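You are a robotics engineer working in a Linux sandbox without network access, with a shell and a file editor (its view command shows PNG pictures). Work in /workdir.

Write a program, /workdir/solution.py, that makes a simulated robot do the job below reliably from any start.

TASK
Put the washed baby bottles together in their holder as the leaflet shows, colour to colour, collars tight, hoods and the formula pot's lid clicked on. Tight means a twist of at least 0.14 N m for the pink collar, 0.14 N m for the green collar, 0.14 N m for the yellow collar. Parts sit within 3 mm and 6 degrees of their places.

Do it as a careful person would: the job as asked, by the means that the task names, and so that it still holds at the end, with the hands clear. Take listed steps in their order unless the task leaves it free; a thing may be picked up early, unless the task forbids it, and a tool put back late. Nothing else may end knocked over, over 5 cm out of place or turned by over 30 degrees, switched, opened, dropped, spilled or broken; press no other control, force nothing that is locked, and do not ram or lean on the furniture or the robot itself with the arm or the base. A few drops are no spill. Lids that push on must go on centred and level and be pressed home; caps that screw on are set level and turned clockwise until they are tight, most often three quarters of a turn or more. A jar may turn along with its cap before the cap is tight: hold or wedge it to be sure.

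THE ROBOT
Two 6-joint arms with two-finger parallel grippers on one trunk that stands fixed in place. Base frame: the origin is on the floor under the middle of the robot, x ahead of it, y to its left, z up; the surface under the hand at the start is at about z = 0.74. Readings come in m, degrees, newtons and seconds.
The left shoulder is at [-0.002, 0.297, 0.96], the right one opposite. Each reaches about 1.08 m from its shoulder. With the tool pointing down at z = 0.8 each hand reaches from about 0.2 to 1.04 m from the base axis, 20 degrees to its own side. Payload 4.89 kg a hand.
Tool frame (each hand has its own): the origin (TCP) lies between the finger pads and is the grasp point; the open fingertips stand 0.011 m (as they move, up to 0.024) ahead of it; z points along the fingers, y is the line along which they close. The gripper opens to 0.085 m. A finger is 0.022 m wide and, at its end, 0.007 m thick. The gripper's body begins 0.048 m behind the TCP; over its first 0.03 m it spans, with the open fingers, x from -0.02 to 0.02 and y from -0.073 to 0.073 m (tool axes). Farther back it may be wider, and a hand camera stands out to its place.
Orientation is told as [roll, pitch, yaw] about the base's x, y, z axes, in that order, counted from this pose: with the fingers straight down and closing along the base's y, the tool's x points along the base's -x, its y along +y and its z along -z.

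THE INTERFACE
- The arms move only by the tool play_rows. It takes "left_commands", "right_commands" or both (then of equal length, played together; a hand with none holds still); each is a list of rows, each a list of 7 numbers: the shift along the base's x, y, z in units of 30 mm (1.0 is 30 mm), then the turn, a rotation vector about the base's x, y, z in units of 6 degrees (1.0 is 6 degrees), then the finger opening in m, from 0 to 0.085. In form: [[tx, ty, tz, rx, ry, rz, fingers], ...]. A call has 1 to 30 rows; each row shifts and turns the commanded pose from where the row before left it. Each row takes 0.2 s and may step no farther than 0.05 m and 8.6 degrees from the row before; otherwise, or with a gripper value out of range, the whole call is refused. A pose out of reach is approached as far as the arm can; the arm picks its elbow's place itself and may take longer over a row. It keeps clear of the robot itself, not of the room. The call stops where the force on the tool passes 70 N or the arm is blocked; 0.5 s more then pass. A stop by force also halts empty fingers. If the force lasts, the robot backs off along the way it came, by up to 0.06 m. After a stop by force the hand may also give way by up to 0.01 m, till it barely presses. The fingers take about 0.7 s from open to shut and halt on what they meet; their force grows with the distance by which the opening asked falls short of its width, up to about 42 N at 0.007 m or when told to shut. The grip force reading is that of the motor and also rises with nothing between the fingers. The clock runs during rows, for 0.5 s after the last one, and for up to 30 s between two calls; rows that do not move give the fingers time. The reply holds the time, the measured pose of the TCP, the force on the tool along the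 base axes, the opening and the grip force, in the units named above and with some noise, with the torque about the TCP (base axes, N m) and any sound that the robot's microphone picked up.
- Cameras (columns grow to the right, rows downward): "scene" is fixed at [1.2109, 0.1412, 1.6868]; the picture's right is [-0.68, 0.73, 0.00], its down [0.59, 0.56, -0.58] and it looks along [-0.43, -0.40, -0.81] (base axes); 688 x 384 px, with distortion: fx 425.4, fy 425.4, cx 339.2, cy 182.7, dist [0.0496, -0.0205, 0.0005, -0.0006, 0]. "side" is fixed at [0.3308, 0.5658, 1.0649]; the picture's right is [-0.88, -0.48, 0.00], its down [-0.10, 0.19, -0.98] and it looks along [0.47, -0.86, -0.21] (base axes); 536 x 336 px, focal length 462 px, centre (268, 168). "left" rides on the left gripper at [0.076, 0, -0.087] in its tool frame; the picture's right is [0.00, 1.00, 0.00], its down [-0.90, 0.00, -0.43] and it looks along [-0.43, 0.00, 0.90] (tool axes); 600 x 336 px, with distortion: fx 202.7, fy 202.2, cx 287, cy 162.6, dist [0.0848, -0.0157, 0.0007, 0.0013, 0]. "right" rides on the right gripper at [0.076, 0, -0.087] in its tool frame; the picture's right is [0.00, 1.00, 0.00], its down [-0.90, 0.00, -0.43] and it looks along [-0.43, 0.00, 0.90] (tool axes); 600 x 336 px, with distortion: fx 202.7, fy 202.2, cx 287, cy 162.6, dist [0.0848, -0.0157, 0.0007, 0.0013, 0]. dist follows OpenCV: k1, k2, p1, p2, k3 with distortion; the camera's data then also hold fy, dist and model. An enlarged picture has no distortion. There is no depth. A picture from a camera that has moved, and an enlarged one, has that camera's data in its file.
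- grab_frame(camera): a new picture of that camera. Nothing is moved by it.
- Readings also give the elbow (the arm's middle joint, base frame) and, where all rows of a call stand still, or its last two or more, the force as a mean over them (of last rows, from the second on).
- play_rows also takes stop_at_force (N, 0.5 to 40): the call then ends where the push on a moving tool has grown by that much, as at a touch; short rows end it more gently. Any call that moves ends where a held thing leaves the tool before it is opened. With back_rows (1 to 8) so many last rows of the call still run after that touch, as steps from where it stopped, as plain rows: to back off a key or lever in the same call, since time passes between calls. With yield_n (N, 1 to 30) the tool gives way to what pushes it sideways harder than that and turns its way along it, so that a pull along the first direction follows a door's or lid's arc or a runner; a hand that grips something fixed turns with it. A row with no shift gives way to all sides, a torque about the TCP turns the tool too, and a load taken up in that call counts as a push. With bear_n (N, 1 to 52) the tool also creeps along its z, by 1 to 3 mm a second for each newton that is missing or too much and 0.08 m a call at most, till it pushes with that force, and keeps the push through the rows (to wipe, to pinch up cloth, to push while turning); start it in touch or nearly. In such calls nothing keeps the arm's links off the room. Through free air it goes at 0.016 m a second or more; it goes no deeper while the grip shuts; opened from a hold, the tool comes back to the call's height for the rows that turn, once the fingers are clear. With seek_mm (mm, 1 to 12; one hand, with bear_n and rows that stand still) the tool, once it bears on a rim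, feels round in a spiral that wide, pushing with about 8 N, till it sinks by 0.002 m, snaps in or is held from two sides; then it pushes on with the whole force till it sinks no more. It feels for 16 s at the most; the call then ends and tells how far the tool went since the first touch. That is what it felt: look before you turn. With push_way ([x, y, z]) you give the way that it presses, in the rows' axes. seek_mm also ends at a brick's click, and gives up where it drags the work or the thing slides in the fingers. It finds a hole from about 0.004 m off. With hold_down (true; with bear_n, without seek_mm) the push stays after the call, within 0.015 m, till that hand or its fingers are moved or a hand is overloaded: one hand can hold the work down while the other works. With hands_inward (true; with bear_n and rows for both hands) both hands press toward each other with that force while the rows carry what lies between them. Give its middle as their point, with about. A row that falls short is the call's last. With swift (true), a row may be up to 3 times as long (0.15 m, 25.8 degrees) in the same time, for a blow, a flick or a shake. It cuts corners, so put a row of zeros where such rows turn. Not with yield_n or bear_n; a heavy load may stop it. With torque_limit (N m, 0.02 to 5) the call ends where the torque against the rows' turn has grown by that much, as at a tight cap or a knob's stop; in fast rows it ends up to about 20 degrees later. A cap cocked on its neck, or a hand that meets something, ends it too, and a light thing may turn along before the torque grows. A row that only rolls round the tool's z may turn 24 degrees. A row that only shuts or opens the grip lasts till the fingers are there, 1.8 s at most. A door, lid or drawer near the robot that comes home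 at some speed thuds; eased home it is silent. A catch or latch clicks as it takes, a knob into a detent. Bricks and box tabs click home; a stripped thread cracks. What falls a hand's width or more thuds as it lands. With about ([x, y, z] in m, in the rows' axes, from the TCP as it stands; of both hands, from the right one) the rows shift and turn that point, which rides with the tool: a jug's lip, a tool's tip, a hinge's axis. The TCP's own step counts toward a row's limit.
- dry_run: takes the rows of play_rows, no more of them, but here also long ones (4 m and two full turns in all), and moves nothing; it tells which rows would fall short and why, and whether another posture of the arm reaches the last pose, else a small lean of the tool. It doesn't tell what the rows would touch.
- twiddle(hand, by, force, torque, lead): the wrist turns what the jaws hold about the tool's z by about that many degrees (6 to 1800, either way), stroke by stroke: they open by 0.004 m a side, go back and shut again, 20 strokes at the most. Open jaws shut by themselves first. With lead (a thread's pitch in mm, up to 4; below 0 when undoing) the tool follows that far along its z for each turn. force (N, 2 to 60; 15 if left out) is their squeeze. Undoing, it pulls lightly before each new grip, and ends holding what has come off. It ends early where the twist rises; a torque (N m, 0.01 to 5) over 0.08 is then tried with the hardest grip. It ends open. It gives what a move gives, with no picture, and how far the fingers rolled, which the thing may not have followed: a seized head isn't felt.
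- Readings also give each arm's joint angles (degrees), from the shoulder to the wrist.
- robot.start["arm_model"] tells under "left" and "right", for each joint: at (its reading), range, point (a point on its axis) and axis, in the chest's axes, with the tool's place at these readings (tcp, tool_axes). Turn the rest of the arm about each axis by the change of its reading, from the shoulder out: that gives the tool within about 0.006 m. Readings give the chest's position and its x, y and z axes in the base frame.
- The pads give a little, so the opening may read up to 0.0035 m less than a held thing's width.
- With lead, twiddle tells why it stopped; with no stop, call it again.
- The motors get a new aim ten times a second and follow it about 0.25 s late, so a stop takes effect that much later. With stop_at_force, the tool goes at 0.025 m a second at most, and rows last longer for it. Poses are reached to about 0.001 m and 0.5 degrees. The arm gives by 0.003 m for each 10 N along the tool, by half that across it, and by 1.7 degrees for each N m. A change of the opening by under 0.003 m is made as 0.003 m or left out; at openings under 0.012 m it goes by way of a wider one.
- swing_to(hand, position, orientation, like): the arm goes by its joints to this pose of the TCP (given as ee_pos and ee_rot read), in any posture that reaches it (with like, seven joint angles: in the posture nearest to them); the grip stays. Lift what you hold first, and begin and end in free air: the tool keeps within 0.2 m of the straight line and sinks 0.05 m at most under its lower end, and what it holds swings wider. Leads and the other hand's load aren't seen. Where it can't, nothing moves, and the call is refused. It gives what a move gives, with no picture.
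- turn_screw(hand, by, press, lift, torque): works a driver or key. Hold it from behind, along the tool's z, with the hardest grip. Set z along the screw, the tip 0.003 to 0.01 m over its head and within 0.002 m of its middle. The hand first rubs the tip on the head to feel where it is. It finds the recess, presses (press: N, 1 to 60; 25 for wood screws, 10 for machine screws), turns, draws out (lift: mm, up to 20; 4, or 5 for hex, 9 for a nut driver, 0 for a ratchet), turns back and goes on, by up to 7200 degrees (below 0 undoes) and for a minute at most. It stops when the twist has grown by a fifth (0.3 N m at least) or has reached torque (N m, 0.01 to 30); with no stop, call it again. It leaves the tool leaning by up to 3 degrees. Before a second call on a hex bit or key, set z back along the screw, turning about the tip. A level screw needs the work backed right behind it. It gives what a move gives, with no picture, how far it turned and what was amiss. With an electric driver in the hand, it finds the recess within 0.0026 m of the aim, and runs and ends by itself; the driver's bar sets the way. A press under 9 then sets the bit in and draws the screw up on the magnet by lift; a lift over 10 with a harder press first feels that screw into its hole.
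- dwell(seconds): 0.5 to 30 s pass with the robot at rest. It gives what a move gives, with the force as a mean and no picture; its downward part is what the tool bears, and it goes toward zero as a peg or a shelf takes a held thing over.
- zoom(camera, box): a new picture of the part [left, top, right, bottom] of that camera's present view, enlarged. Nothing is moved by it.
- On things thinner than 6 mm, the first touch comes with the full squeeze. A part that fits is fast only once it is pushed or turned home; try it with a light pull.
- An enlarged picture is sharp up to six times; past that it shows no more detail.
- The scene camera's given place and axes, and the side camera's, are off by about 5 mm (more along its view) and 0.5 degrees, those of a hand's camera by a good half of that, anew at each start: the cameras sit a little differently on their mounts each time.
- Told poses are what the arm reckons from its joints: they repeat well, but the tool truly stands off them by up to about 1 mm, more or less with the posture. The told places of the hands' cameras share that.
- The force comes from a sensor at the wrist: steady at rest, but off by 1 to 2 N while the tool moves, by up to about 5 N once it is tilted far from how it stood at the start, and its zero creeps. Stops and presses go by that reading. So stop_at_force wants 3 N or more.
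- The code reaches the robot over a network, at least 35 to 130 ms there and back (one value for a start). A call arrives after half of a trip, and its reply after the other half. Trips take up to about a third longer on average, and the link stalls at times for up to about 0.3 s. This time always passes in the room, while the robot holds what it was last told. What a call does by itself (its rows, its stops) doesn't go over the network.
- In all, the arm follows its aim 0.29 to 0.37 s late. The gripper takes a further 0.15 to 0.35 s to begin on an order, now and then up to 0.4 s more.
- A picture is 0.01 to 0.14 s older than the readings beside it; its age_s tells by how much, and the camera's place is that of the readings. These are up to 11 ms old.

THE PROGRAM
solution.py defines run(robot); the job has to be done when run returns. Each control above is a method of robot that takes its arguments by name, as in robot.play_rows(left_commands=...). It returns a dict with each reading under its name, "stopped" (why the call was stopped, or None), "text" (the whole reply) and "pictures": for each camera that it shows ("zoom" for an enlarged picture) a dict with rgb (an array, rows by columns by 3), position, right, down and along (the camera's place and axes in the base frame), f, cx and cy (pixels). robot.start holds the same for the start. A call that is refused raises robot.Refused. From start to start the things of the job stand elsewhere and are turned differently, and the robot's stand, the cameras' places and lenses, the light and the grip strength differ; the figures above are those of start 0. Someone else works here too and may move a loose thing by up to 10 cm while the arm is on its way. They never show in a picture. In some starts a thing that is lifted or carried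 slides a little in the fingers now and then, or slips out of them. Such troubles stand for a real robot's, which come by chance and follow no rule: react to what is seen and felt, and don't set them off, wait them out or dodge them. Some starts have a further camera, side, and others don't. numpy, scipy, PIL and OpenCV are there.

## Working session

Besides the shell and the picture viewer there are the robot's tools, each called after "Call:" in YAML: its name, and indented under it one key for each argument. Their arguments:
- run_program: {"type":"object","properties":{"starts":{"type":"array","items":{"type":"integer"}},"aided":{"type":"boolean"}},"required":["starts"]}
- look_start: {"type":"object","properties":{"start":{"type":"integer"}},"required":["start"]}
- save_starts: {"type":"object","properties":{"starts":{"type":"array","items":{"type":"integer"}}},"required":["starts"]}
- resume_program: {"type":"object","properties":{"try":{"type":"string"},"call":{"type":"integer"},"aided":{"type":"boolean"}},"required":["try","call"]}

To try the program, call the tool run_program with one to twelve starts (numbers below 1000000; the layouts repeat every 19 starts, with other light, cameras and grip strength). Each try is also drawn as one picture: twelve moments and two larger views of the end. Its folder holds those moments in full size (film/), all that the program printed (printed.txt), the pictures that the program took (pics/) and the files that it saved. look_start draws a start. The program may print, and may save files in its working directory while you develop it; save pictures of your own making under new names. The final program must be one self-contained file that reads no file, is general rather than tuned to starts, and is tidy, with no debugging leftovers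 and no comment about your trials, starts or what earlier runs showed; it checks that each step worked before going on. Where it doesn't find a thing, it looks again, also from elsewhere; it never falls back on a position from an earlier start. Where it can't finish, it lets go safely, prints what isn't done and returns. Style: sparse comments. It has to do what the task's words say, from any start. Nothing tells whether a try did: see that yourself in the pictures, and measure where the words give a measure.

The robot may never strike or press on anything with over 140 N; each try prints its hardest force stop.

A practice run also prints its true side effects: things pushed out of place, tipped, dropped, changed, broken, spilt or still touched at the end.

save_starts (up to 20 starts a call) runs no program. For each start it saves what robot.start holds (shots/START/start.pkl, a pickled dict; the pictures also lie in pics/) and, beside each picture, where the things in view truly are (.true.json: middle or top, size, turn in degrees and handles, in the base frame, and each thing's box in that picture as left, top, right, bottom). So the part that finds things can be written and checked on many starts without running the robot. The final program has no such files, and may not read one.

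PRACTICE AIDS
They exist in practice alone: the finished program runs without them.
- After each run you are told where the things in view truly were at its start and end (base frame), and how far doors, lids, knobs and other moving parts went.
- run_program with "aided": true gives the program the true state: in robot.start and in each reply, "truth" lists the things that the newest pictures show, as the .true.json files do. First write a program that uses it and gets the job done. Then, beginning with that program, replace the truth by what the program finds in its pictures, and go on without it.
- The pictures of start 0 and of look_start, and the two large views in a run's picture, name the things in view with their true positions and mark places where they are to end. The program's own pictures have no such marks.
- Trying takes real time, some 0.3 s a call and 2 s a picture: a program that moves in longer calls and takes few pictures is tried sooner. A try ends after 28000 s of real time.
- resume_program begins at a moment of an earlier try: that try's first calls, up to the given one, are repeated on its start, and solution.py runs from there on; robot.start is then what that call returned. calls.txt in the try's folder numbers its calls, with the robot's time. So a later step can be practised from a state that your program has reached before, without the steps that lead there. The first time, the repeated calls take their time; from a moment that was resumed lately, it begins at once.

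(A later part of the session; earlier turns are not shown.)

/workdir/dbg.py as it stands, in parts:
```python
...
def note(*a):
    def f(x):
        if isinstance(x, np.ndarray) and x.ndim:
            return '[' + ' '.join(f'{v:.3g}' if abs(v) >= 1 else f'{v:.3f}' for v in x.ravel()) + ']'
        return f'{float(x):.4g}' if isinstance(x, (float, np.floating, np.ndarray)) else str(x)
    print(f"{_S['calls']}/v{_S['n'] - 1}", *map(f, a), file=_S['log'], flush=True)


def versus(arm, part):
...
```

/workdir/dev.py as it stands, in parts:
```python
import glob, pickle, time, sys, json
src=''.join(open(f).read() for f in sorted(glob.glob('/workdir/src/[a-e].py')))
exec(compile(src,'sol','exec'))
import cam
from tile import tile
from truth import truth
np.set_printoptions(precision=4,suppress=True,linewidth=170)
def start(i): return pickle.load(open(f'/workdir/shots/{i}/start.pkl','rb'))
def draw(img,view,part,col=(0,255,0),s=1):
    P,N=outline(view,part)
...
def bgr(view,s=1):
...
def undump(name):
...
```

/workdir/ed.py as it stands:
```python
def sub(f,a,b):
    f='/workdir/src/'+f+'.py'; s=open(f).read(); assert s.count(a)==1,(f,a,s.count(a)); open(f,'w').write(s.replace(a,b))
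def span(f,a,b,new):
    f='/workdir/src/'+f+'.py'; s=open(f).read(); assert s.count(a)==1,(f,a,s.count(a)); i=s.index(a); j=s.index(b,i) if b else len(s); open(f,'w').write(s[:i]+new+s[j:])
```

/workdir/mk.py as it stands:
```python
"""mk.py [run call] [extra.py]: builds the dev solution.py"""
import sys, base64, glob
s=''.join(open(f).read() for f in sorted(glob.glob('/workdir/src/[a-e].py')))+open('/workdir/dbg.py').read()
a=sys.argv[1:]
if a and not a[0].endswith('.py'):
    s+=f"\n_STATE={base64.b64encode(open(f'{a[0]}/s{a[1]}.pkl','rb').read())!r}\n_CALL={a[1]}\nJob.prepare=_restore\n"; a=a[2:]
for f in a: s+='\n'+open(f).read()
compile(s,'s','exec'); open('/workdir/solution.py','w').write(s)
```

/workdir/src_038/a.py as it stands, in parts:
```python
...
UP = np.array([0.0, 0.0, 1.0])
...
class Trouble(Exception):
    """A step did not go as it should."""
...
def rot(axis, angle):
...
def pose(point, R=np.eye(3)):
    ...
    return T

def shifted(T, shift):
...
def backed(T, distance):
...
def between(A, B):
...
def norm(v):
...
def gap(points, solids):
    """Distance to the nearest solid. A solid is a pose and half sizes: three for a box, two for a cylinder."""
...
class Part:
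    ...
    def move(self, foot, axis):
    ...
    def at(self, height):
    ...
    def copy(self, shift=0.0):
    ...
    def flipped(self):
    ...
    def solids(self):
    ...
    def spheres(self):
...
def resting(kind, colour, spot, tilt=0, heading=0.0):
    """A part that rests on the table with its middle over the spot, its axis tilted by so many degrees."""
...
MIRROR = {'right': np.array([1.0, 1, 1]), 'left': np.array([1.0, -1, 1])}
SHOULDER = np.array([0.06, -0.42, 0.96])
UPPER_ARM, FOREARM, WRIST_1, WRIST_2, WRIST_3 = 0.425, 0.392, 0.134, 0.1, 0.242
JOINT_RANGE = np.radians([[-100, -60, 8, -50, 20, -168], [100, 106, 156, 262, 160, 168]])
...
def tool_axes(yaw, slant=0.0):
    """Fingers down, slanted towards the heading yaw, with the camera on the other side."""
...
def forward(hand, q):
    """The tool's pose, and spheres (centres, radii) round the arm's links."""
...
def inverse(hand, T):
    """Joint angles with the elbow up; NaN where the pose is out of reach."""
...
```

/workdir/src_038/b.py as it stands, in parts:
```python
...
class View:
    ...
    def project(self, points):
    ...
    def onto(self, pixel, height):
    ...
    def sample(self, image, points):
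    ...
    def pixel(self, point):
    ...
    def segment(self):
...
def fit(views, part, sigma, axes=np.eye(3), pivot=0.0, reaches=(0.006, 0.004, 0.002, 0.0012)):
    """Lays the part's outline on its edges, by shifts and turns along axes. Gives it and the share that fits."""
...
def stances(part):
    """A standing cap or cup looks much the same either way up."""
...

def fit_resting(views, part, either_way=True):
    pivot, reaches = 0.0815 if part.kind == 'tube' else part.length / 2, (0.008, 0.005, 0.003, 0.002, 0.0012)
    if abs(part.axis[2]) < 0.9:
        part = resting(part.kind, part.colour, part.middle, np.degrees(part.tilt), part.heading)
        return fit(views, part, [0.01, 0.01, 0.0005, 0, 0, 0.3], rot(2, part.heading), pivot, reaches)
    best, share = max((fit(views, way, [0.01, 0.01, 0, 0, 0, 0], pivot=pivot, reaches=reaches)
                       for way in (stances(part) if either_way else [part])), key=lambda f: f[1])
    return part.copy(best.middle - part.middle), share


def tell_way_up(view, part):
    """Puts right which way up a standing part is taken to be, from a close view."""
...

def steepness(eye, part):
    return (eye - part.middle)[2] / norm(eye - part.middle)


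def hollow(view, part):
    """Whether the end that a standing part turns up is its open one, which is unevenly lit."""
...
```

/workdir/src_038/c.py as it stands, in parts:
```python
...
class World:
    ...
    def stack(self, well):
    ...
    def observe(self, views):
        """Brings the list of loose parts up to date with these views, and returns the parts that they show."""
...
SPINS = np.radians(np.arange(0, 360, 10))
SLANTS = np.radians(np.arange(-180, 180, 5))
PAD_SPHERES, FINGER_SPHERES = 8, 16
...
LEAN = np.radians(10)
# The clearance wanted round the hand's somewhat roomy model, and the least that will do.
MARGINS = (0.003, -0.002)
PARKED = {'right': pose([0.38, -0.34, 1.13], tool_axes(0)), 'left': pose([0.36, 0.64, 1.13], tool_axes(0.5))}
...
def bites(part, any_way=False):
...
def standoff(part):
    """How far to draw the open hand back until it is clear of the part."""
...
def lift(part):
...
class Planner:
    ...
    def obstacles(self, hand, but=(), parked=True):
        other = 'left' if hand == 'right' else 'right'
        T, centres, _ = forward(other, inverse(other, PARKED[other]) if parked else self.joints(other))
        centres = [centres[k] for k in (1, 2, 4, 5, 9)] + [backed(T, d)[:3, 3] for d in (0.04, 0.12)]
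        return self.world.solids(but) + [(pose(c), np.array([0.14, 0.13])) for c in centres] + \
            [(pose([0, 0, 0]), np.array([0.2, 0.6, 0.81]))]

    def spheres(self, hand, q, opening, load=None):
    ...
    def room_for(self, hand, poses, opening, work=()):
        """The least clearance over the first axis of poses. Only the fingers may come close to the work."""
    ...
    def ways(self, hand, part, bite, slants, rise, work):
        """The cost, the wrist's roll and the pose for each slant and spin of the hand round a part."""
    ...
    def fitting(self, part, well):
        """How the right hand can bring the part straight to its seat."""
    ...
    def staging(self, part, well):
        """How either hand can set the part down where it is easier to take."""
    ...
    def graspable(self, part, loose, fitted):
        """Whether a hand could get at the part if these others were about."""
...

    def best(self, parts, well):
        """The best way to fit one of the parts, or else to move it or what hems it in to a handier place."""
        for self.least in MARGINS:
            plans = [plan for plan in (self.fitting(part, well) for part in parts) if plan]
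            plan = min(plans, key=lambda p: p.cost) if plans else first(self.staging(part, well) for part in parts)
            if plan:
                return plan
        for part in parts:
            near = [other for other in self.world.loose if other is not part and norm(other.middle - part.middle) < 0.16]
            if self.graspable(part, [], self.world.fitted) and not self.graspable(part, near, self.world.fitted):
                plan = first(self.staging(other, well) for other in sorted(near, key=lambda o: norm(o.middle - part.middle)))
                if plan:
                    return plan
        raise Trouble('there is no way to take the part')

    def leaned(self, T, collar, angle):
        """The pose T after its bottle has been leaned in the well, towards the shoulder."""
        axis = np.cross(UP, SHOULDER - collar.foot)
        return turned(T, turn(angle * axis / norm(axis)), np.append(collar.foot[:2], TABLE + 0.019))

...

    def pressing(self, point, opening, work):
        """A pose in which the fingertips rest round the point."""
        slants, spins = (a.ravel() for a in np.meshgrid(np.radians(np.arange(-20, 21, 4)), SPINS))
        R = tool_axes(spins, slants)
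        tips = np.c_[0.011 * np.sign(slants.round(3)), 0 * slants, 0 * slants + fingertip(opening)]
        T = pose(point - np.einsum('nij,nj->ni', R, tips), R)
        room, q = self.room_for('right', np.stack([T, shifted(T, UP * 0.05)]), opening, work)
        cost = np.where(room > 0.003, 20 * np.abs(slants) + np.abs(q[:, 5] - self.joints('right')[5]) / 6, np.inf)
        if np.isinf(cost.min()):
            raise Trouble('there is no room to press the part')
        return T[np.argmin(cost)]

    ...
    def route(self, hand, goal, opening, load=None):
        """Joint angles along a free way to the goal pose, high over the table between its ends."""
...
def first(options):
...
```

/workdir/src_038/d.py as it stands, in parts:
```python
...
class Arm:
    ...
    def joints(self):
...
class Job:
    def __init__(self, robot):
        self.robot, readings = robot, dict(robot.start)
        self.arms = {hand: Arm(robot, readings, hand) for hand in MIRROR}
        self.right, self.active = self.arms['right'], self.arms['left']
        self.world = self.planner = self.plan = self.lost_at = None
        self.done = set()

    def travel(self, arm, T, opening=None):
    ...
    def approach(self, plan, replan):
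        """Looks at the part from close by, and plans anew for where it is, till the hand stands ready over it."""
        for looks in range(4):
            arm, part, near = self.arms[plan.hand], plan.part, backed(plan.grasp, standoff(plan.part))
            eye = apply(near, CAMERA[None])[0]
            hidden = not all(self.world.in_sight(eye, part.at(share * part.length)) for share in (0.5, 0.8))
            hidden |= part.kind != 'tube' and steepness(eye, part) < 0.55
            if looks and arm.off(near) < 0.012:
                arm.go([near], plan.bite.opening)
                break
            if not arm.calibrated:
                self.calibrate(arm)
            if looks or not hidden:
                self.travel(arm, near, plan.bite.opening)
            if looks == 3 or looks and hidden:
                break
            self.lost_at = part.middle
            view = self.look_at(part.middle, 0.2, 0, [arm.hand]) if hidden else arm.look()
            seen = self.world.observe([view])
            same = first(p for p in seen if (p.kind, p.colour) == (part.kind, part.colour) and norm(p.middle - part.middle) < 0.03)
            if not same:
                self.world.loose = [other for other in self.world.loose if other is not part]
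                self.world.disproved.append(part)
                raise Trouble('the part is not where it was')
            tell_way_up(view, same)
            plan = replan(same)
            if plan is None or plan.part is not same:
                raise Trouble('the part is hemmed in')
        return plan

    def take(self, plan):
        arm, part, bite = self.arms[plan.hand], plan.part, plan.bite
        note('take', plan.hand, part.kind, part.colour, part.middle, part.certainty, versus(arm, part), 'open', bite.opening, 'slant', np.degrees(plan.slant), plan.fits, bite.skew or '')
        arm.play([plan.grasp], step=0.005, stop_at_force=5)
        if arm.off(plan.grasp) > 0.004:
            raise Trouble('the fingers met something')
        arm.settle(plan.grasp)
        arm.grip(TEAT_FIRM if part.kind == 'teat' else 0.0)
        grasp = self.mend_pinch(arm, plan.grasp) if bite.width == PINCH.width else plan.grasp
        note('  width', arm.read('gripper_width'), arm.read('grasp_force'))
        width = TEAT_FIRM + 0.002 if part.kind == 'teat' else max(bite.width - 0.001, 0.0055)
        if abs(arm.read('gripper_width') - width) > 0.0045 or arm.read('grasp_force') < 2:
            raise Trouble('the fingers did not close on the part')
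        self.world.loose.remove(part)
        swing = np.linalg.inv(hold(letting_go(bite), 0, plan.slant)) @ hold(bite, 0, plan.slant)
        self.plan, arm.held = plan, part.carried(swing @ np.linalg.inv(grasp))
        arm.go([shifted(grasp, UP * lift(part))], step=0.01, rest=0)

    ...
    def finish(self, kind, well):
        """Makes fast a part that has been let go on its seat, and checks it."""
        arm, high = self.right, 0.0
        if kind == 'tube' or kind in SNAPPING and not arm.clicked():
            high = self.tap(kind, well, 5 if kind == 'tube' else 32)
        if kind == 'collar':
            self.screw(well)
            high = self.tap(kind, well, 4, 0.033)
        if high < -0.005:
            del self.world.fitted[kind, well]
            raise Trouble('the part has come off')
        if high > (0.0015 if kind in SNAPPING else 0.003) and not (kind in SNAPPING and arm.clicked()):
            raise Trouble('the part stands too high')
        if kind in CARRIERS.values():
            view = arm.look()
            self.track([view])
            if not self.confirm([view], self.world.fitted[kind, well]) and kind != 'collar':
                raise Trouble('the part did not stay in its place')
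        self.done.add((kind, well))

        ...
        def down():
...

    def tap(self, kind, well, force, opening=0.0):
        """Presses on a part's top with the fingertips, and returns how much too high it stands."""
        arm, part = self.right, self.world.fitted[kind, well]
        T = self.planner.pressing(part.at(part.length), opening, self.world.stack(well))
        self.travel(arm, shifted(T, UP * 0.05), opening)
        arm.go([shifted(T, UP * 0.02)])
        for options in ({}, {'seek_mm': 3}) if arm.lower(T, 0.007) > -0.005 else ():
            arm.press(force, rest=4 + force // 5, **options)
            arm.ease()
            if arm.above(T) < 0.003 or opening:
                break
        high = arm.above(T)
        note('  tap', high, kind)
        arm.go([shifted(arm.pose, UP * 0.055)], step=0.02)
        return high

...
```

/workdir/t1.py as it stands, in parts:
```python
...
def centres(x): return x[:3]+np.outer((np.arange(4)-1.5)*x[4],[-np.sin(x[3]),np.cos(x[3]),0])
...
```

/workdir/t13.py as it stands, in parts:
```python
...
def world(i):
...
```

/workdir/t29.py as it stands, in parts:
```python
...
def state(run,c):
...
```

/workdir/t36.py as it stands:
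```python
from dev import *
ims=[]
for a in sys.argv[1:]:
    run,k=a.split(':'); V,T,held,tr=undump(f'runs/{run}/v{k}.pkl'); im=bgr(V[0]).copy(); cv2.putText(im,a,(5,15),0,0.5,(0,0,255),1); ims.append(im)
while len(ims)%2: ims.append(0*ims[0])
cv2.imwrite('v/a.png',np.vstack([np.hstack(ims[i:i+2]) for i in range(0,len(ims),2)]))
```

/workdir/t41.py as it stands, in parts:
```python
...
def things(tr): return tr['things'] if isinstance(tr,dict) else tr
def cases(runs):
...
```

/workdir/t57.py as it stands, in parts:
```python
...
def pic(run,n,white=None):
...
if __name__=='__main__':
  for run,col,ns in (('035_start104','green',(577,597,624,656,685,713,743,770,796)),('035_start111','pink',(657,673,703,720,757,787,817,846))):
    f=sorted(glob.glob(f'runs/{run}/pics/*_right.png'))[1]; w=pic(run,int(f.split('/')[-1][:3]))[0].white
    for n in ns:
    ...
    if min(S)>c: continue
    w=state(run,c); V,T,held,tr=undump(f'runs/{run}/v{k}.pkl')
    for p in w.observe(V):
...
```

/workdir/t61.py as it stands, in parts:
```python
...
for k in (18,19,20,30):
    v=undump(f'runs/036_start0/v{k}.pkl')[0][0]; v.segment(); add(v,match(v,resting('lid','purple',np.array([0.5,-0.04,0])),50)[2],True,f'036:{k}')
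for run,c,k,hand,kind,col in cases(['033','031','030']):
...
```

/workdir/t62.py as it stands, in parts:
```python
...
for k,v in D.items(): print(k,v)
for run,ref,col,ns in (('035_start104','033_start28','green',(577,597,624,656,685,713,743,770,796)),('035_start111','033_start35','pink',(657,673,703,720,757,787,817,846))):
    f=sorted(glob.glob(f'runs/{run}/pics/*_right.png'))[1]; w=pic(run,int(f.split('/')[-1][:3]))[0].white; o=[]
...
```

```bash
cd /workdir && cat > t64.py <<'EOF'
from t41 import *
w=state('038_start104',604)
print([(p.kind,p.colour,p.middle.round(3)) for p in w.loose], w.room[:2,3])
V,T,held,tr=undump('runs/038_start104/v56.pkl'); print(T, np.degrees(inverse('right',T)))
J={'right':inverse('right',T),'left':inverse('left',PARKED['left'])}; print(np.degrees(J['left']))
P=Planner(w,lambda h:J[h])
hood=[p for p in w.loose if p.kind=='hood'][0]
pl=P.best([hood],'yellow'); print(pl.hand,pl.fits,np.degrees(pl.slant),pl.grasp,np.degrees(inverse(pl.hand,pl.grasp)),P.least)
near=backed(pl.grasp,standoff(hood)); q=inverse('right',near)
a,ra=P.spheres('right',q,0.07); b,rb=P.spheres('left',J['left'],0.085)
d=norm(a[:,None]-b[None])-ra[:,None]-rb[None]; print(d.min(),np.unravel_index(d.argmin(),d.shape),len(a)); print(a[-11:],b[-11:])
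print(P.room_for('right',near[None,None],0.07)[0])
print('----111')
w=state('038_start111',569); print([(p.kind,p.colour,p.middle.round(3),np.degrees(p.tilt)) for p in w.loose], w.room[:2,3])
J['right']=inverse('right',PARKED['right']); P=Planner(w,lambda h:J[h]); lid=w.loose[0]
for b in bites(lid):
  for least in (0.003,-0.002,-0.005,-0.01,-0.5):
    P.least=least; c=P.ways('right',lid,b,b.slants,lift(lid),[lid])[0]; print(b.opening,least,np.isfinite(c).sum(),np.degrees(b.slants[np.isfinite(c).any(1)]))
print((lid.middle-w.room[:3,3])@w.room[:3,:3], norm(lid.middle[:2]-SHOULDER[:2]))
EOF
python t64.py; ls runs/038_start104/pics | sed -n 50,62p; grep -n "other arm" runs/0*/log.txt | cut -d: -f1 | uniq -c
```

```text
[('hood', 'yellow', array([0.374, 0.156, 0.763])), ('lid', 'purple', array([ 0.768, -0.372,  0.746])), ('pot', 'purple', array([ 0.675, -0.373,  0.771]))] [ 0.6574 -0.1538]
[[ 0.9391 -0.3437  0.0004  0.3744]
 [-0.3437 -0.9391 -0.0039  0.1563]
 [ 0.0017  0.0035 -1.      0.8375]
 [ 0.      0.      0.      1.    ]] [  49.6688   32.9447   94.2351  127.0267   90.163  -110.2308]
[-57.366  -19.9132 108.0989  88.1857  90.     -28.7181]
right True 0.0 [[ 0.9397 -0.342   0.      0.3745]
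 [-0.342  -0.9397  0.      0.1564]
 [ 0.      0.     -1.      0.7754]
 [ 0.      0.      0.      1.    ]] [  49.6082   38.4086   96.262   134.6706   90.     -110.3918] 0.003
0.21690192838718175 (np.int64(37), np.int64(37)) 47
[[ 0.1868 -0.2247  1.3168]
 [ 0.0954 -0.147   1.3168]
 [ 0.4209 -0.0144  1.0794]
 [ 0.3661  0.0323  1.0794]
 [ 0.3     0.0688  1.0794]
 [ 0.3745  0.1564  1.0794]
 [ 0.3745  0.1564  1.0994]
 [ 0.3808 -0.0429  1.1158]
 [ 0.3447 -0.0854  1.1582]
 [ 0.3086 -0.1278  1.2006]
 [ 0.2674 -0.1763  1.249 ]] [[0.0072 0.2819 1.3596]
 [0.1083 0.2172 1.3596]
 [0.1831 0.6345 1.372 ]
 [0.2438 0.5957 1.372 ]
 [0.298  0.5432 1.372 ]
 [0.36   0.64   1.372 ]
 [0.36   0.64   1.392 ]
 [0.1609 0.5775 1.3701]
 [0.1232 0.5186 1.3679]
 [0.0854 0.4597 1.3657]
 [0.0423 0.3924 1.3631]]
[0.0375]
----111
[('lid', 'purple', array([ 0.923, -0.578,  0.746]), np.float64(0.0))] [ 0.6568 -0.3045]
0.074 0.003 0 []
0.074 -0.002 0 []
0.074 -0.005 5 [-5.  5.]
0.074 -0.01 35 [-5.  0.  5. 10.]
0.074 -0.5 516 [-60. -55. -50. -45. -40. -35. -30. -25. -20. -15. -10.  -5.   0.   5.  10.  15.  20.  25.  30.  35.  40.  45.  50.  55.  60.]
0.063 0.003 0 []
0.063 -0.002 0 []
0.063 -0.005 5 [-5.  5.]
0.063 -0.01 63 [-55. -50. -45. -40. -35. -30. -25. -20. -15. -10.  -5.   0.   5.  10.  15.  20.  25.  30.  35.  40.  45.  50.]
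0.063 -0.5 516 [-60. -55. -50. -45. -40. -35. -30. -25. -20. -15. -10.  -5.   0.   5.  10.  15.  20.  25.  30.  35.  40.  45.  50.  55.  60.]
[ 0.2676 -0.2721  0.0065] 0.8771178683454055
148_right.png
151_right.json
151_right.png
161_right.json
161_right.png
178_right.json
178_right.png
181_right.json
181_right.png
191_right.json
191_right.png
198_right.json
198_right.png
    158 runs/030_start15/log.txt
     21 runs/038_start104/log.txt
```

View /workdir/runs/038_start104/film.png

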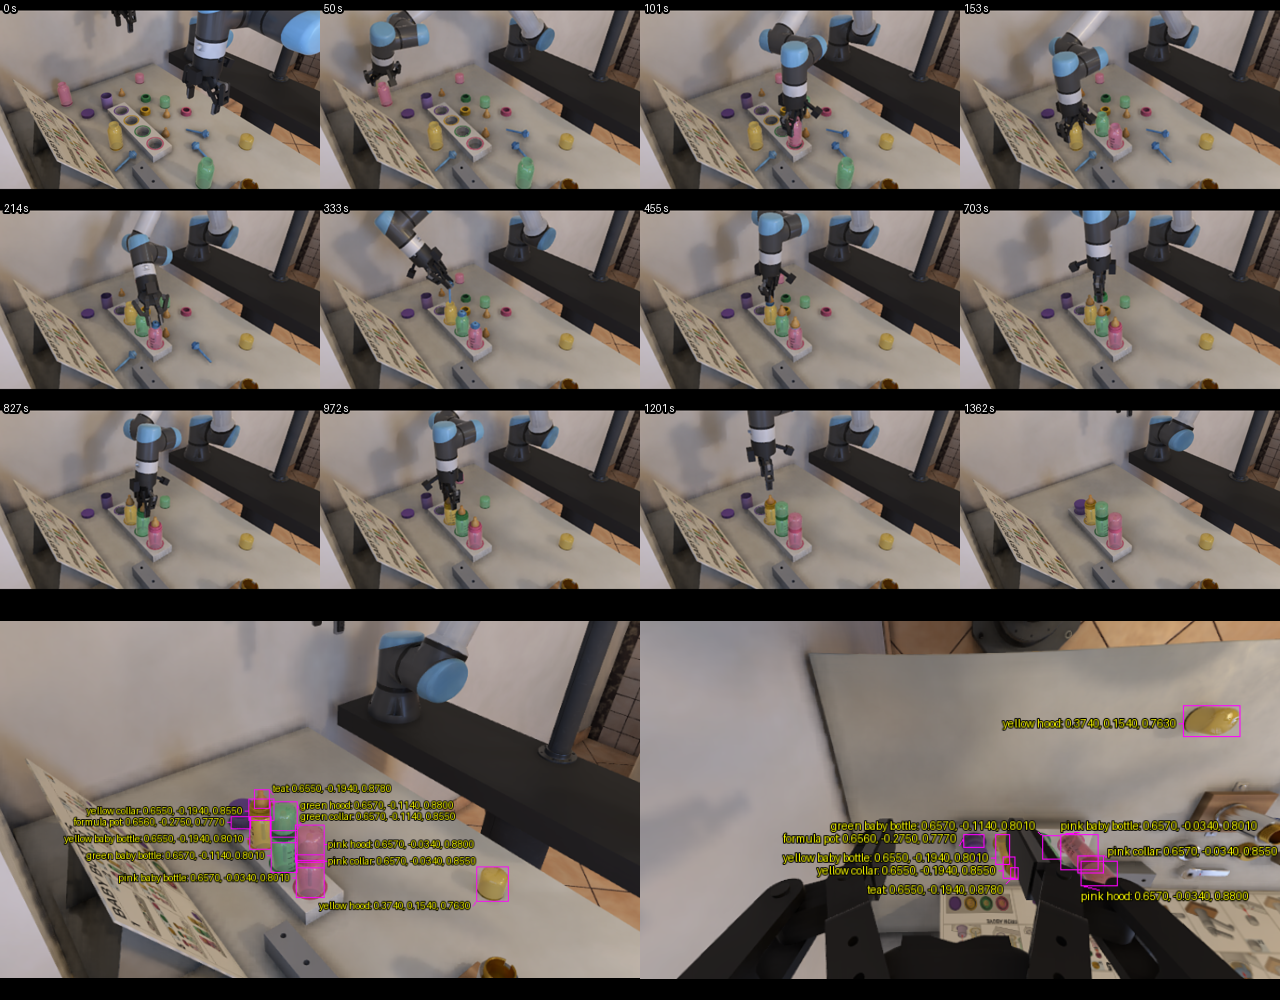

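```bash
cd /workdir && cat > t64.py <<'EOF'
from t41 import *
w=state('038_start104',604)
V,T,held,tr=undump('runs/038_start104/v56.pkl')
J={'right':inverse('right',T),'left':inverse('left',PARKED['left'])}
P=Planner(w,lambda h:J[h])
F=w.observe(V); print([(p.kind,p.colour,p.middle.round(3),np.degrees(p.tilt),p.certainty) for p in F])
hood=[p for p in F if p.kind=='hood'][0]
for way in stances(hood): print(way.axis, fit_resting(V,way,False)[1])
tell_way_up(V[0],hood); print(hood.axis)
pl=P.best([hood],'yellow'); print(pl.hand,pl.fits,np.degrees(pl.slant),pl.grasp,np.degrees(inverse(pl.hand,pl.grasp)),P.least)
near=backed(pl.grasp,standoff(hood)); q=inverse(pl.hand,near)
print(np.degrees(P.route(pl.hand,near,0.085)))
a,ra=P.spheres('right',q,0.07); b,rb=P.spheres('left',J['left'],0.085)
d=norm(a[:,None]-b[None])-ra[:,None]-rb[None]; print(d.min(),np.unravel_index(d.argmin(),d.shape),len(a)); print(a[-11:])
img=bgr(V[0],2); draw(img,V[0],hood,s=2); cv2.imwrite('v/a.png',img)
EOF
python t64.py; grep -n "other arm" runs/030_start15/log.txt | head -3 | cut -c1-300
```

```text
[('hood', 'yellow', array([0.378, 0.153, 0.763]), np.float64(0.0), np.float64(0.7703081369400024))]
[0. 0. 1.] 0.6308724832214765
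[-0. -0. -1.] 0.7086092715231788
[-0. -0. -1.]
right False 119.99999999999999 [[ 0.383  -0.6428  0.6634  0.3702]
 [-0.3214 -0.766  -0.5567  0.1594]
 [ 0.866   0.     -0.5     0.7742]
 [ 0.      0.      0.      1.    ]] [ 67.5836  53.8843  79.4263 105.6899 145.6455 -57.6332] 0.003
[[  49.6688   32.9447   94.2351  127.0267   90.163  -110.2308]
 [  49.6688   29.1653   91.7421  120.7544   90.163  -110.2308]
 [  72.5625   38.9406   81.5615   86.8952  143.1054  -50.274 ]
 [  71.5509   53.8533   72.2098   93.5974  143.6569  -51.6957]]
0.1641337692182857 (np.int64(37), np.int64(37)) 47
[[ 0.1401 -0.085   1.2107]
 [ 0.0263 -0.047   1.2107]
 [ 0.2803  0.2024  0.9799]
 [ 0.212   0.2251  0.9799]
 [ 0.1378  0.2365  0.988 ]
 [ 0.1685  0.3286  0.9262]
 [ 0.1552  0.3397  0.9362]
 [ 0.2535  0.1601  1.0152]
 [ 0.2356  0.1065  1.0565]
 [ 0.2177  0.0528  1.0977]
 [ 0.1973 -0.0086  1.1448]]
26:102/v19    ! None right hand out of reach, approached as far as the arm can: row 11 (row 11: the arm would meet the other arm; s
28:104/v19    ! None right hand out of reach, approached as far as the arm can: row 1 (row 1: the arm would meet the other arm; sho
31:109/v21    ! None right hand out of reach, approached as far as the arm can: row 17 (row 17: the arm would meet the other arm; s
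```

View /workdir/v/a.png

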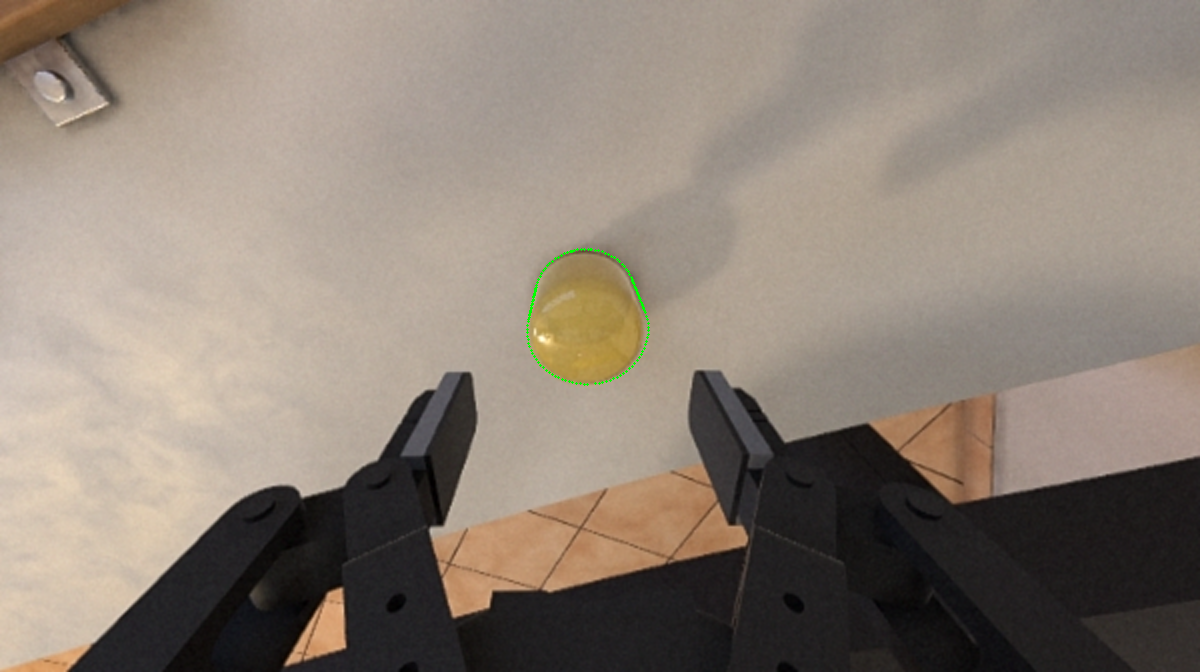

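```bash
cd /workdir && cat > t65.py <<'EOF'
from t41 import *
from t57 import pic
def cue(view,part,r=0.016):
    a=np.arctan2(*(view.eye-part.middle)[1::-1])+np.linspace(-0.7,0.7,15)
    arc=np.concatenate([rr*np.c_[np.cos(a),np.sin(a),0*a] for rr in (r-0.002,r,r+0.002)])-UP*part.length/2
    near,far=(np.median(view.sample(view.saturation,part.middle+s*arc)) for s in (1,-1))
    return near/far
rows=[]
def add(lbl,v,p,truth):
    v.segment(); rows.append((truth,p.colour,steepness(v.eye,p),v.pixel(p.middle),cue(v,p),cue(v,p,0.018),lbl))
for run,c,k,hand,kind,col in list(cases(['033','031','030','038']))+[('038_start104',0,56,'right','hood','yellow')]:
    if kind!='hood': continue
    V,T,held,tr=undump(f'runs/{run}/v{k}.pkl')
    for t in things(tr or []):
        if NAMES.get(t['name'])==('hood',col) and t['tilt']<5:
            p=resting('hood',col,np.array(t['centre'])); p=fit_resting(V,p)[0]; add((run,k),V[0],p,0)
for l in open('runs/036_start0/log.txt'):
    if 'flipped look hood' in l:
        w=l.replace('[',' ').replace(']',' ').split(); k=int(w[0].split('/v')[1]); V=undump(f'runs/036_start0/v{k}.pkl')[0]
        add(('036',k),V[0],fit_resting(V,resting('hood',w[4],np.array(list(map(float,w[5:8])))))[0],1)
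for run,ref,col,ns in (('035_start104','033_start28','green',(597,624,656,685,713,743,770,796)),('035_start111','033_start35','pink',(673,703,720,757,787,817,846))):
    f=sorted(glob.glob(f'runs/{run}/pics/*_right.png'))[1]; w=pic(run,int(f.split('/')[-1][:3]))[0].white
    for n in ns:
        v,P=pic(run,n,w); W=state(ref,500); W.loose=[]; W.fitted={k:p for k,p in W.fitted.items() if k[0]!='hood'}
        p=first(p for p in W.observe([v]) if (p.kind,p.colour)==('hood',col)); add((run,n),v,p,1)
for tr in (0,1):
    R=sorted([r for r in rows if r[0]==tr],key=lambda r:r[4]); print(tr,len(R))
    for r in R[:4]+R[-8:] if tr==0 else R: print('  ',r[1],np.round(r[2:6],3),r[6])
EOF
python t65.py
```

```text
0 100
   yellow [0.918 0.001 0.52  0.462] ('038_start104', 56)
   yellow [0.914 0.001 0.573 0.467] ('030_start18', 49)
   green [0.908 0.001 0.58  0.565] ('031_start2', 47)
   yellow [0.904 0.001 0.606 0.604] ('033_start28', 58)
   pink [0.772 0.001 1.14  1.699] ('031_start7', 75)
   pink [0.773 0.001 1.162 1.749] ('030_start7', 57)
   pink [0.971 0.001 1.165 1.195] ('030_start12', 59)
   pink [0.97  0.001 1.205 1.205] ('031_start12', 60)
   yellow [0.902 0.001 1.246 1.816] ('030_start16', 65)
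   green [0.662 0.001 1.495 2.173] ('033_start7', 10)
   green [0.659 0.001 1.65  2.288] ('031_start7', 10)
   green [0.659 0.001 1.658 2.365] ('030_start7', 10)
1 18
   green [0.915 0.001 0.585 0.507] ('035_start104', 597)
   pink [0.918 0.001 0.607 0.552] ('035_start111', 846)
   pink [0.917 0.001 0.622 0.541] ('035_start111', 703)
   pink [0.916 0.001 0.623 0.544] ('035_start111', 720)
   pink [0.914 0.001 0.635 0.556] ('035_start111', 787)
   pink [0.921 0.001 0.64  0.56 ] ('035_start111', 757)
   pink [0.915 0.001 0.648 0.585] ('035_start111', 817)
   green [0.919 0.001 0.697 0.622] ('035_start104', 656)
   green [0.919 0.001 0.708 0.686] ('035_start104', 713)
   green [0.914 0.001 0.739 0.701] ('035_start104', 796)
   pink [0.91  0.001 0.758 0.675] ('035_start111', 673)
   green [0.916 0.001 0.758 0.792] ('035_start104', 743)
   green [0.918 0.001 0.763 0.787] ('035_start104', 685)
   green [0.916 0.001 0.779 0.785] ('035_start104', 770)
   green [0.914 0.001 0.782 0.826] ('035_start104', 624)
   pink [0.98  0.001 0.987 0.996] ('036', 19)
   pink [0.981 0.001 1.04  1.051] ('036', 18)
   pink [0.982 0.001 1.151 1.165] ('036', 20)
```

```bash
cd /workdir && cat > t64.py <<'EOF'
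from t41 import *
J={'right':inverse('right',PARKED['right']),'left':inverse('left',PARKED['left'])}
w=state('038_start111',569); P=Planner(w,lambda h:J[h]); lid=w.loose[0]
b=bites(lid)[1]; P.least=-0.01
c,roll,T=P.ways('right',lid,b,b.slants,lift(lid),[lid])
O=P.obstacles('right',[lid]); out=[]
for k,i in zip(*np.nonzero(np.isfinite(c))):
    G=T[k,i]; path=np.array([G,backed(G,standoff(lid)/2),backed(G,standoff(lid)),shifted(G,UP*0.03)])
    C,R=P.spheres('right',inverse('right',path),b.opening)
    g=np.array([gap(C,[o])-R for o in O]); idx=np.unravel_index(g.argmin(),g.shape)
    out.append((round(P.room_for('right',path[:,None],b.opening,[lid])[0][0]*1000,1),round(g.min()*1000,1),[int(x) for x in idx],round(np.degrees(b.slants[k])),round(np.degrees(SPINS[i]))))
for o in sorted(out,reverse=True)[:25]: print(o)
print([(np.linalg.inv(w.room)@o[0])[:3,3].round(3) for o in w.furniture[-2:]])
EOF
python t64.py; grep -h "take right lid" runs/03[0-3]_start{16,35}/log.txt; python t36.py 038_start111:85 038_start111:70
```

```text
(np.float64(-2.1), np.float64(-2.1), [10, 2, 27], -5, 130)
(np.float64(-2.1), np.float64(-2.1), [10, 2, 24], 5, 310)
(np.float64(-2.6), np.float64(-2.6), [10, 2, 35], -5, 50)
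(np.float64(-3.1), np.float64(-3.1), [10, 0, 35], -5, 120)
(np.float64(-4.1), np.float64(-4.1), [10, 1, 26], -5, 40)
(np.float64(-6.0), np.float64(-6.0), [0, 0, 38], 0, 330)
(np.float64(-6.0), np.float64(-6.0), [0, 0, 38], 0, 320)
(np.float64(-6.0), np.float64(-6.0), [0, 0, 38], 0, 310)
(np.float64(-6.0), np.float64(-6.0), [0, 0, 38], 0, 210)
(np.float64(-6.0), np.float64(-6.0), [0, 0, 38], 0, 140)
(np.float64(-6.0), np.float64(-6.0), [0, 0, 38], 0, 130)
(np.float64(-6.0), np.float64(-6.0), [0, 0, 38], 0, 120)
(np.float64(-6.0), np.float64(-6.0), [0, 0, 38], 0, 110)
(np.float64(-6.0), np.float64(-6.0), [0, 0, 38], 0, 100)
(np.float64(-6.0), np.float64(-6.0), [0, 0, 38], 0, 90)
(np.float64(-6.0), np.float64(-6.0), [0, 0, 38], 0, 80)
(np.float64(-6.0), np.float64(-6.0), [0, 0, 38], 0, 70)
(np.float64(-6.0), np.float64(-6.0), [0, 0, 38], 0, 60)
(np.float64(-6.0), np.float64(-6.0), [0, 0, 38], 0, 50)
(np.float64(-6.0), np.float64(-6.0), [0, 0, 38], 0, 40)
(np.float64(-6.0), np.float64(-6.0), [0, 0, 38], 0, 30)
(np.float64(-6.9), np.float64(-6.9), [10, 2, 27], -5, 140)
(np.float64(-6.9), np.float64(-6.9), [10, 2, 24], 5, 320)
(np.float64(-7.2), np.float64(-7.2), [10, 1, 35], -5, 110)
(np.float64(-7.3), np.float64(-7.3), [10, 0, 26], 0, 20)
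[array([ 0.235,  0.   , -0.035]), array([ 0.231,  0.538, -0.035])]
604/v69 take right lid purple [0.924 -0.577 0.746] 0.8826 T? open 0.074 slant -5 True
641/v70 take right lid purple [0.926 -0.579 0.747] 0.9322 T? open 0.074 slant -5 True 
```

View /workdir/runs/038_start111/film.png

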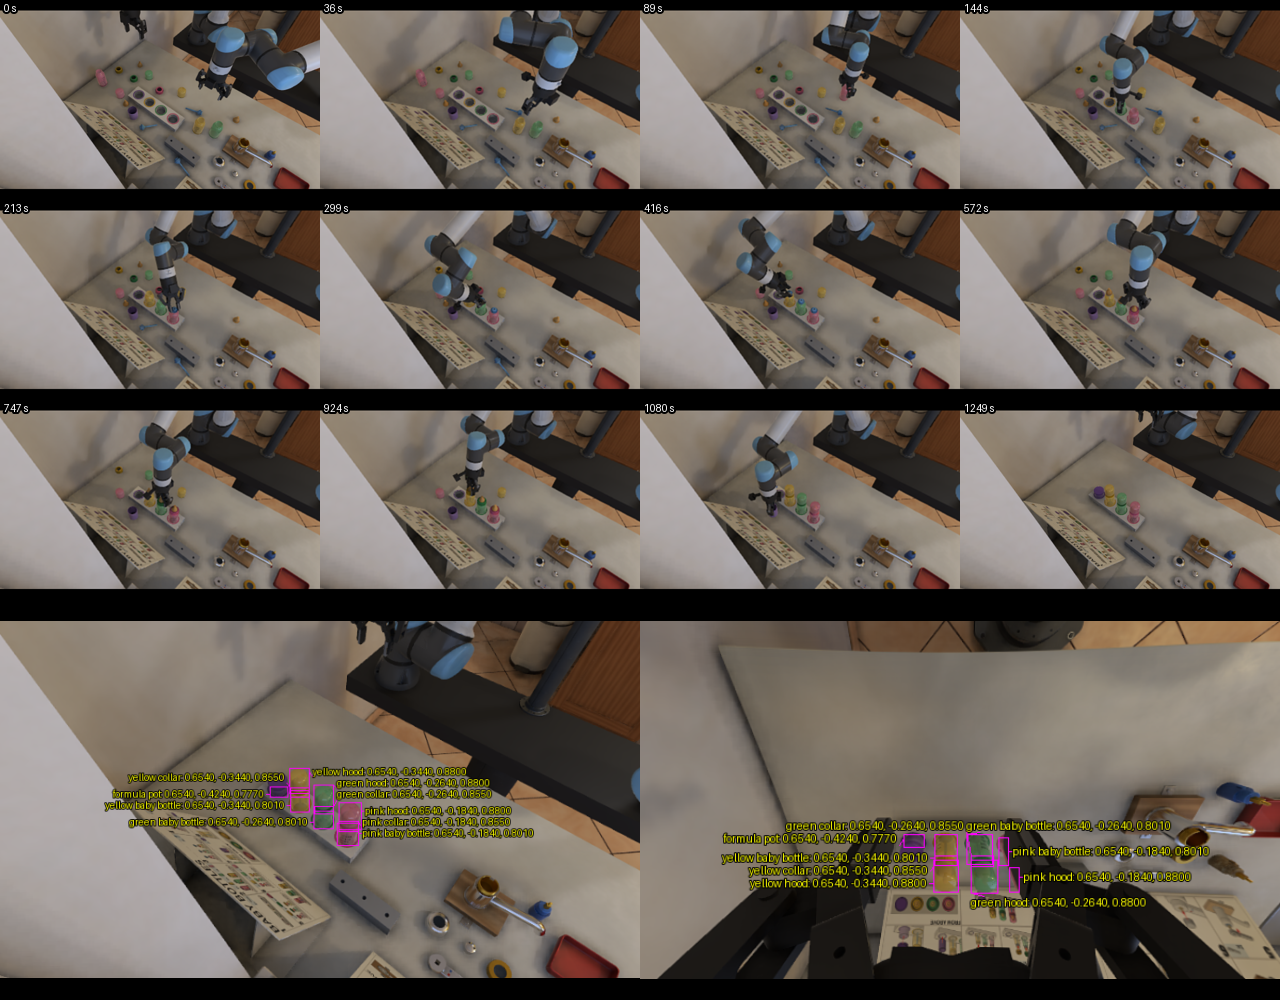

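```bash
cd /workdir && ls runs/038_start111/ | head -20; ls runs/038_start111/pics | head -5; python - <<'EOF'
from t41 import *
s=start(16); v=View(s['pictures']['scene']); img=bgr(v,2)
for z in np.arange(0.81,1.5,0.03):
  for x,c in ((0.0,(0,255,0)),(0.06,(0,0,255))):
    u=v.project(np.array([x,0,z])); cv2.circle(img,(int(u[0]*2),int(u[1]*2)),2,c,-1)
for y in (-0.42,0.42):
    u=v.project(np.array([0.06,y,0.96])); cv2.circle(img,(int(u[0]*2),int(u[1]*2)),4,(255,0,255),-1)
cv2.imwrite('v/a.png',img)
EOF
```

```text
calls.txt
film
film.png
log.txt
pics
printed.txt
s117.pkl
s137.pkl
s161.pkl
s189.pkl
s21.pkl
s216.pkl
s239.pkl
s259.pkl
s284.pkl
s357.pkl
s36.pkl
s421.pkl
s483.pkl
s505.pkl
000_left.json
000_left.png
000_right.json
000_right.png
000_scene.json
```

View /workdir/v/a.png

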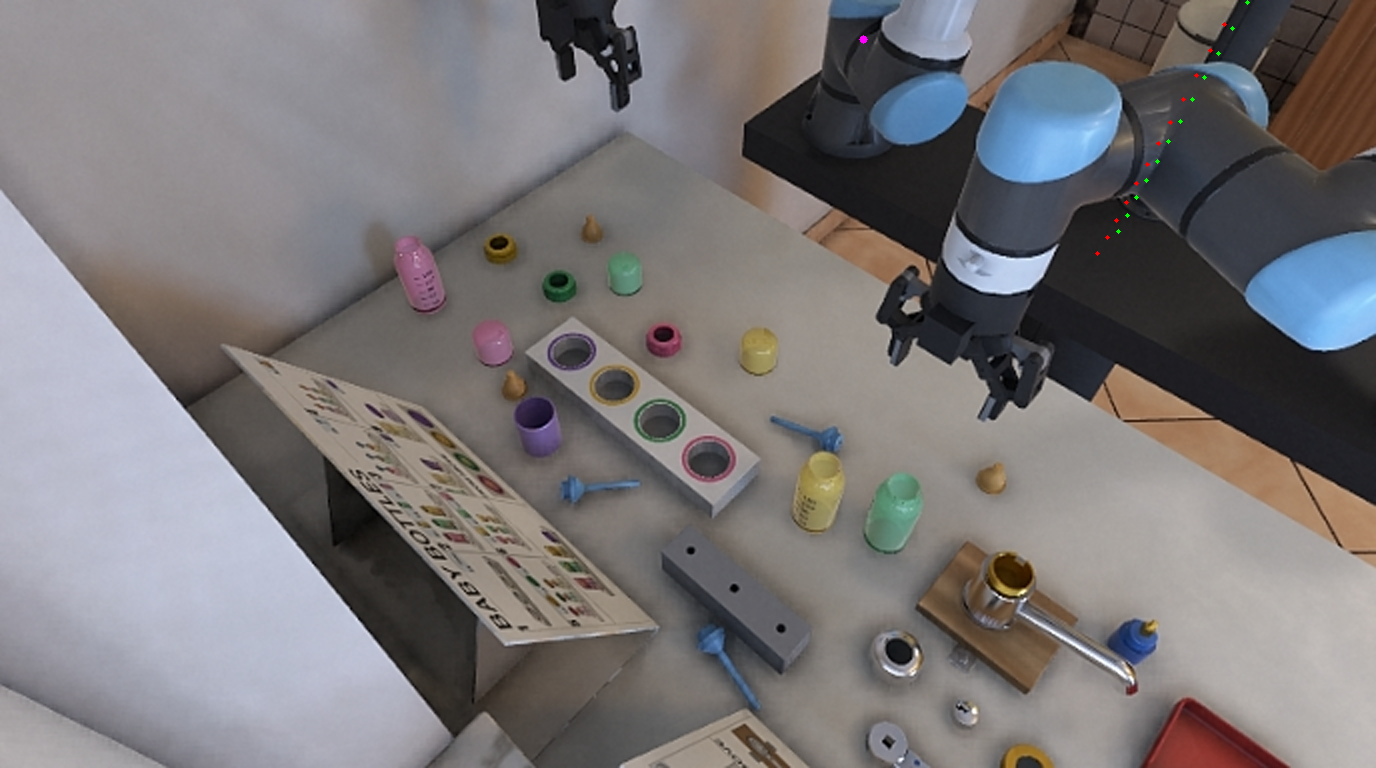

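```bash
cd /workdir && python - <<'EOF'
from t41 import *
s=start(16); v=View(s['pictures']['scene'])
print(v.onto(np.array([1143,200])/2,0.80), v.onto(np.array([744,122])/2,0.80))
EOF
cat > /tmp/e.py <<'EOF'
from ed import *
# way up
span('b','def fit_resting(','def steepness(','''def fit_resting(views, part):
    pivot, reaches = 0.0815 if part.kind == 'tube' else part.length / 2, (0.008, 0.005, 0.003, 0.002, 0.0012)
    if abs(part.axis[2]) < 0.9:
        part = resting(part.kind, part.colour, part.middle, np.degrees(part.tilt), part.heading)
        return fit(views, part, [0.01, 0.01, 0.0005, 0, 0, 0.3], rot(2, part.heading), pivot, reaches)
    fits = [fit(views, way, [0.01, 0.01, 0, 0, 0, 0], pivot=pivot, reaches=reaches) for way in stances(part)]
    best, share = fits[-1] if fits[-1][1] > fits[0][1] + 0.15 else fits[0]
    return part.copy(best.middle - part.middle), share


''')
sub('d','''            tell_way_up(view, same)
''','''            if looks == 0 and (part.kind, part.colour) in self.handled and len(stances(same)) > 1:
                self.tell_way_up(arm, view, same)
''')
sub('d','''    def take(self, plan):
        arm, part, bite = self.arms[plan.hand], plan.part, plan.bite
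''','''    def tell_way_up(self, arm, view, part):
        """A standing part may have dropped upside down. A hood looks the same both ways, so its top is felt for."""
        upright = max(stances(part), key=lambda way: way.axis[2])
        open_on_top = self.tap(arm, upright, [part], 3) < -0.005 if part.kind == 'hood' else hollow(view, part)
        way = upright if open_on_top == (part.kind == 'pot') else upright.flipped()
        note('  way up', way.axis[2], versus(arm, way))
        part.move(way.foot, way.axis)

    def take(self, plan):
        arm, part, bite = self.arms[plan.hand], plan.part, plan.bite
        self.handled.add((part.kind, part.colour))
''')
sub('d','self.done = set()','self.done, self.handled = set(), set()')
sub('d','''    def tap(self, kind, well, force, opening=0.0):
        """Presses on a part's top with the fingertips, and returns how much too high it stands."""
        arm, part = self.right, self.world.fitted[kind, well]
        T = self.planner.pressing(part.at(part.length), opening, self.world.stack(well))
''','''    def tap(self, arm, part, work, force, opening=0.0):
        """Presses on a part's top with the fingertips, and returns how much too high it stands."""
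        T = self.planner.pressing(arm.hand, part.at(part.length), opening, work)
''')
sub('d',"note('  tap', high, kind)","note('  tap', high, part.kind)")
sub('d','''        arm, high = self.right, 0.0
''','''        arm, part, high = self.right, self.world.fitted[kind, well], 0.0
''')
sub('d',"self.tap(kind, well, 5 if kind == 'tube' else 32)","self.tap(arm, part, self.world.stack(well), 5 if kind == 'tube' else 32)")
sub('d',"self.tap(kind, well, 4, 0.033)","self.tap(arm, part, self.world.stack(well), 4, 0.033)")
sub('c','def pressing(self, point, opening, work):','def pressing(self, hand, point, opening, work):')
sub('c',"room, q = self.room_for('right', np.stack([T, shifted(T, UP * 0.05)]), opening, work)","room, q = self.room_for(hand, np.stack([T, shifted(T, UP * 0.05)]), opening, work)")
sub('c',"np.abs(q[:, 5] - self.joints('right')[5]) / 6","np.abs(q[:, 5] - self.joints(hand)[5]) / 6")
# obstacles
sub('c','''        centres = [centres[k] for k in (1, 2, 4, 5, 9)] + [backed(T, d)[:3, 3] for d in (0.04, 0.12)]
        return self.world.solids(but) + [(pose(c), np.array([0.14, 0.13])) for c in centres] + \\
            [(pose([0, 0, 0]), np.array([0.2, 0.6, 0.81]))]
''','''        centres = [centres[k] for k in (1, 2, 4, 5, 9)] + [backed(T, d)[:3, 3] for d in (0.04, 0.12)]
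        shoulder = pose(SHOULDER * MIRROR[other]), np.array([0.22, 0.4])
        return self.world.solids(but) + [(pose(c), np.array([0.14, 0.13])) for c in centres] + [shoulder, *TRUNK]
''')
sub('a','''UPPER_ARM, FOREARM''','''TRUNK = [(pose([0, 0, 0]), np.array([0.2, 0.6, 0.81])), (pose([-0.05, 0, 1.3]), np.array([0.05, 0.5]))]
UPPER_ARM, FOREARM''')
sub('c','SLANTS = np.radians(np.arange(-180, 180, 5))','SLANTS = np.radians(np.r_[np.arange(-180, 180, 5), -7.5, -2.5, 2.5, 7.5])')
sub('c','''# The clearance wanted round the hand's somewhat roomy model, and the least that will do.
MARGINS = (0.003, -0.002)''','''# The clearance wanted round the hand's somewhat roomy model, and what will do where there is no other way.
MARGINS = (0.003, -0.002, -0.005)''')
span('c','    def best(self','    def leaned(','''    def clearing(self, part, well):
        """How to move one of the loose parts that hem this one in."""
        near = [other for other in self.world.loose if other is not part and norm(other.middle - part.middle) < 0.16]
        if self.graspable(part, [], self.world.fitted) and not self.graspable(part, near, self.world.fitted):
            return first(self.staging(other, well) for other in sorted(near, key=lambda o: norm(o.middle - part.middle)))
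        return None

    def best(self, parts, well):
        """The best way to fit one of the parts, or else to move it or what hems it in to a handier place."""
        for self.least in MARGINS:
            plans = [plan for plan in (self.fitting(part, well) for part in parts) if plan]
            plan = min(plans, key=lambda p: p.cost) if plans else first(self.staging(part, well) for part in parts)
            if plan is None and self.least < 0:
                plan = first(self.clearing(part, well) for part in parts)
            if plan:
                return plan
        raise Trouble('there is no way to take the part')

''')
EOF
PYTHONPATH=. python /tmp/e.py
cat > x3.py <<'EOF'
def _work(self):
    rng=np.random.default_rng(1); P=self.planner; self.world.loose=[]
    for hand in ('right','left'):
        arm=self.arms[hand]; self.travel(arm,pose([0.5,-0.1*MIRROR[hand][1],1.05],tool_axes(0)),0.085); n=0
        while n<(260 if hand=='right' else 200):
            p=[rng.uniform(0.3,0.85) if n%2 else rng.uniform(0.3,0.5),rng.uniform(-0.7,0.45),rng.uniform(0.78,0.92)]
            T=pose(p,tool_axes(rng.uniform(-3.14,3.14),rng.uniform(0,1.1))@rot(2,rng.choice([0,np.pi])+rng.uniform(-0.5,0.5)))
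            room,q=P.room_for(hand,T[None,None],0.07)
            if room[0]<0.003: continue
            try: path=P.route(hand,T,0.07)
            except Trouble: note('noroute',hand,np.degrees(q[0])); continue
            n+=1; poses=[]
            for a,b in zip(path[:-1],path[1:]):
                k=int(np.abs(b-a).max()/0.25)+1
                if np.abs(b-a).max()>1e-4: poses+=list(forward(hand,np.linspace(a,b,k+1)[1:])[0])
            if len(poses)>30: continue
            rows=[]; last=arm.pose
            for X in poses:
                s,r=between(last,X); rows.append(np.r_[s/0.03,np.degrees(r)/6,0.07].tolist()); last=X
            try: t=self.robot._r.dry_run(**{hand+'_commands':rows})['text']
            except Exception as e: t='REF '+str(e)
            note('dry',hand,T[:3,3],np.degrees(q[0]),len(rows),repr(t[:330]))
Job.work=_work
EOF
python mk.py x3.py
```

```text
[-0.1012 -0.0056  0.8   ] [ 0.148 -0.558  0.8  ]
```

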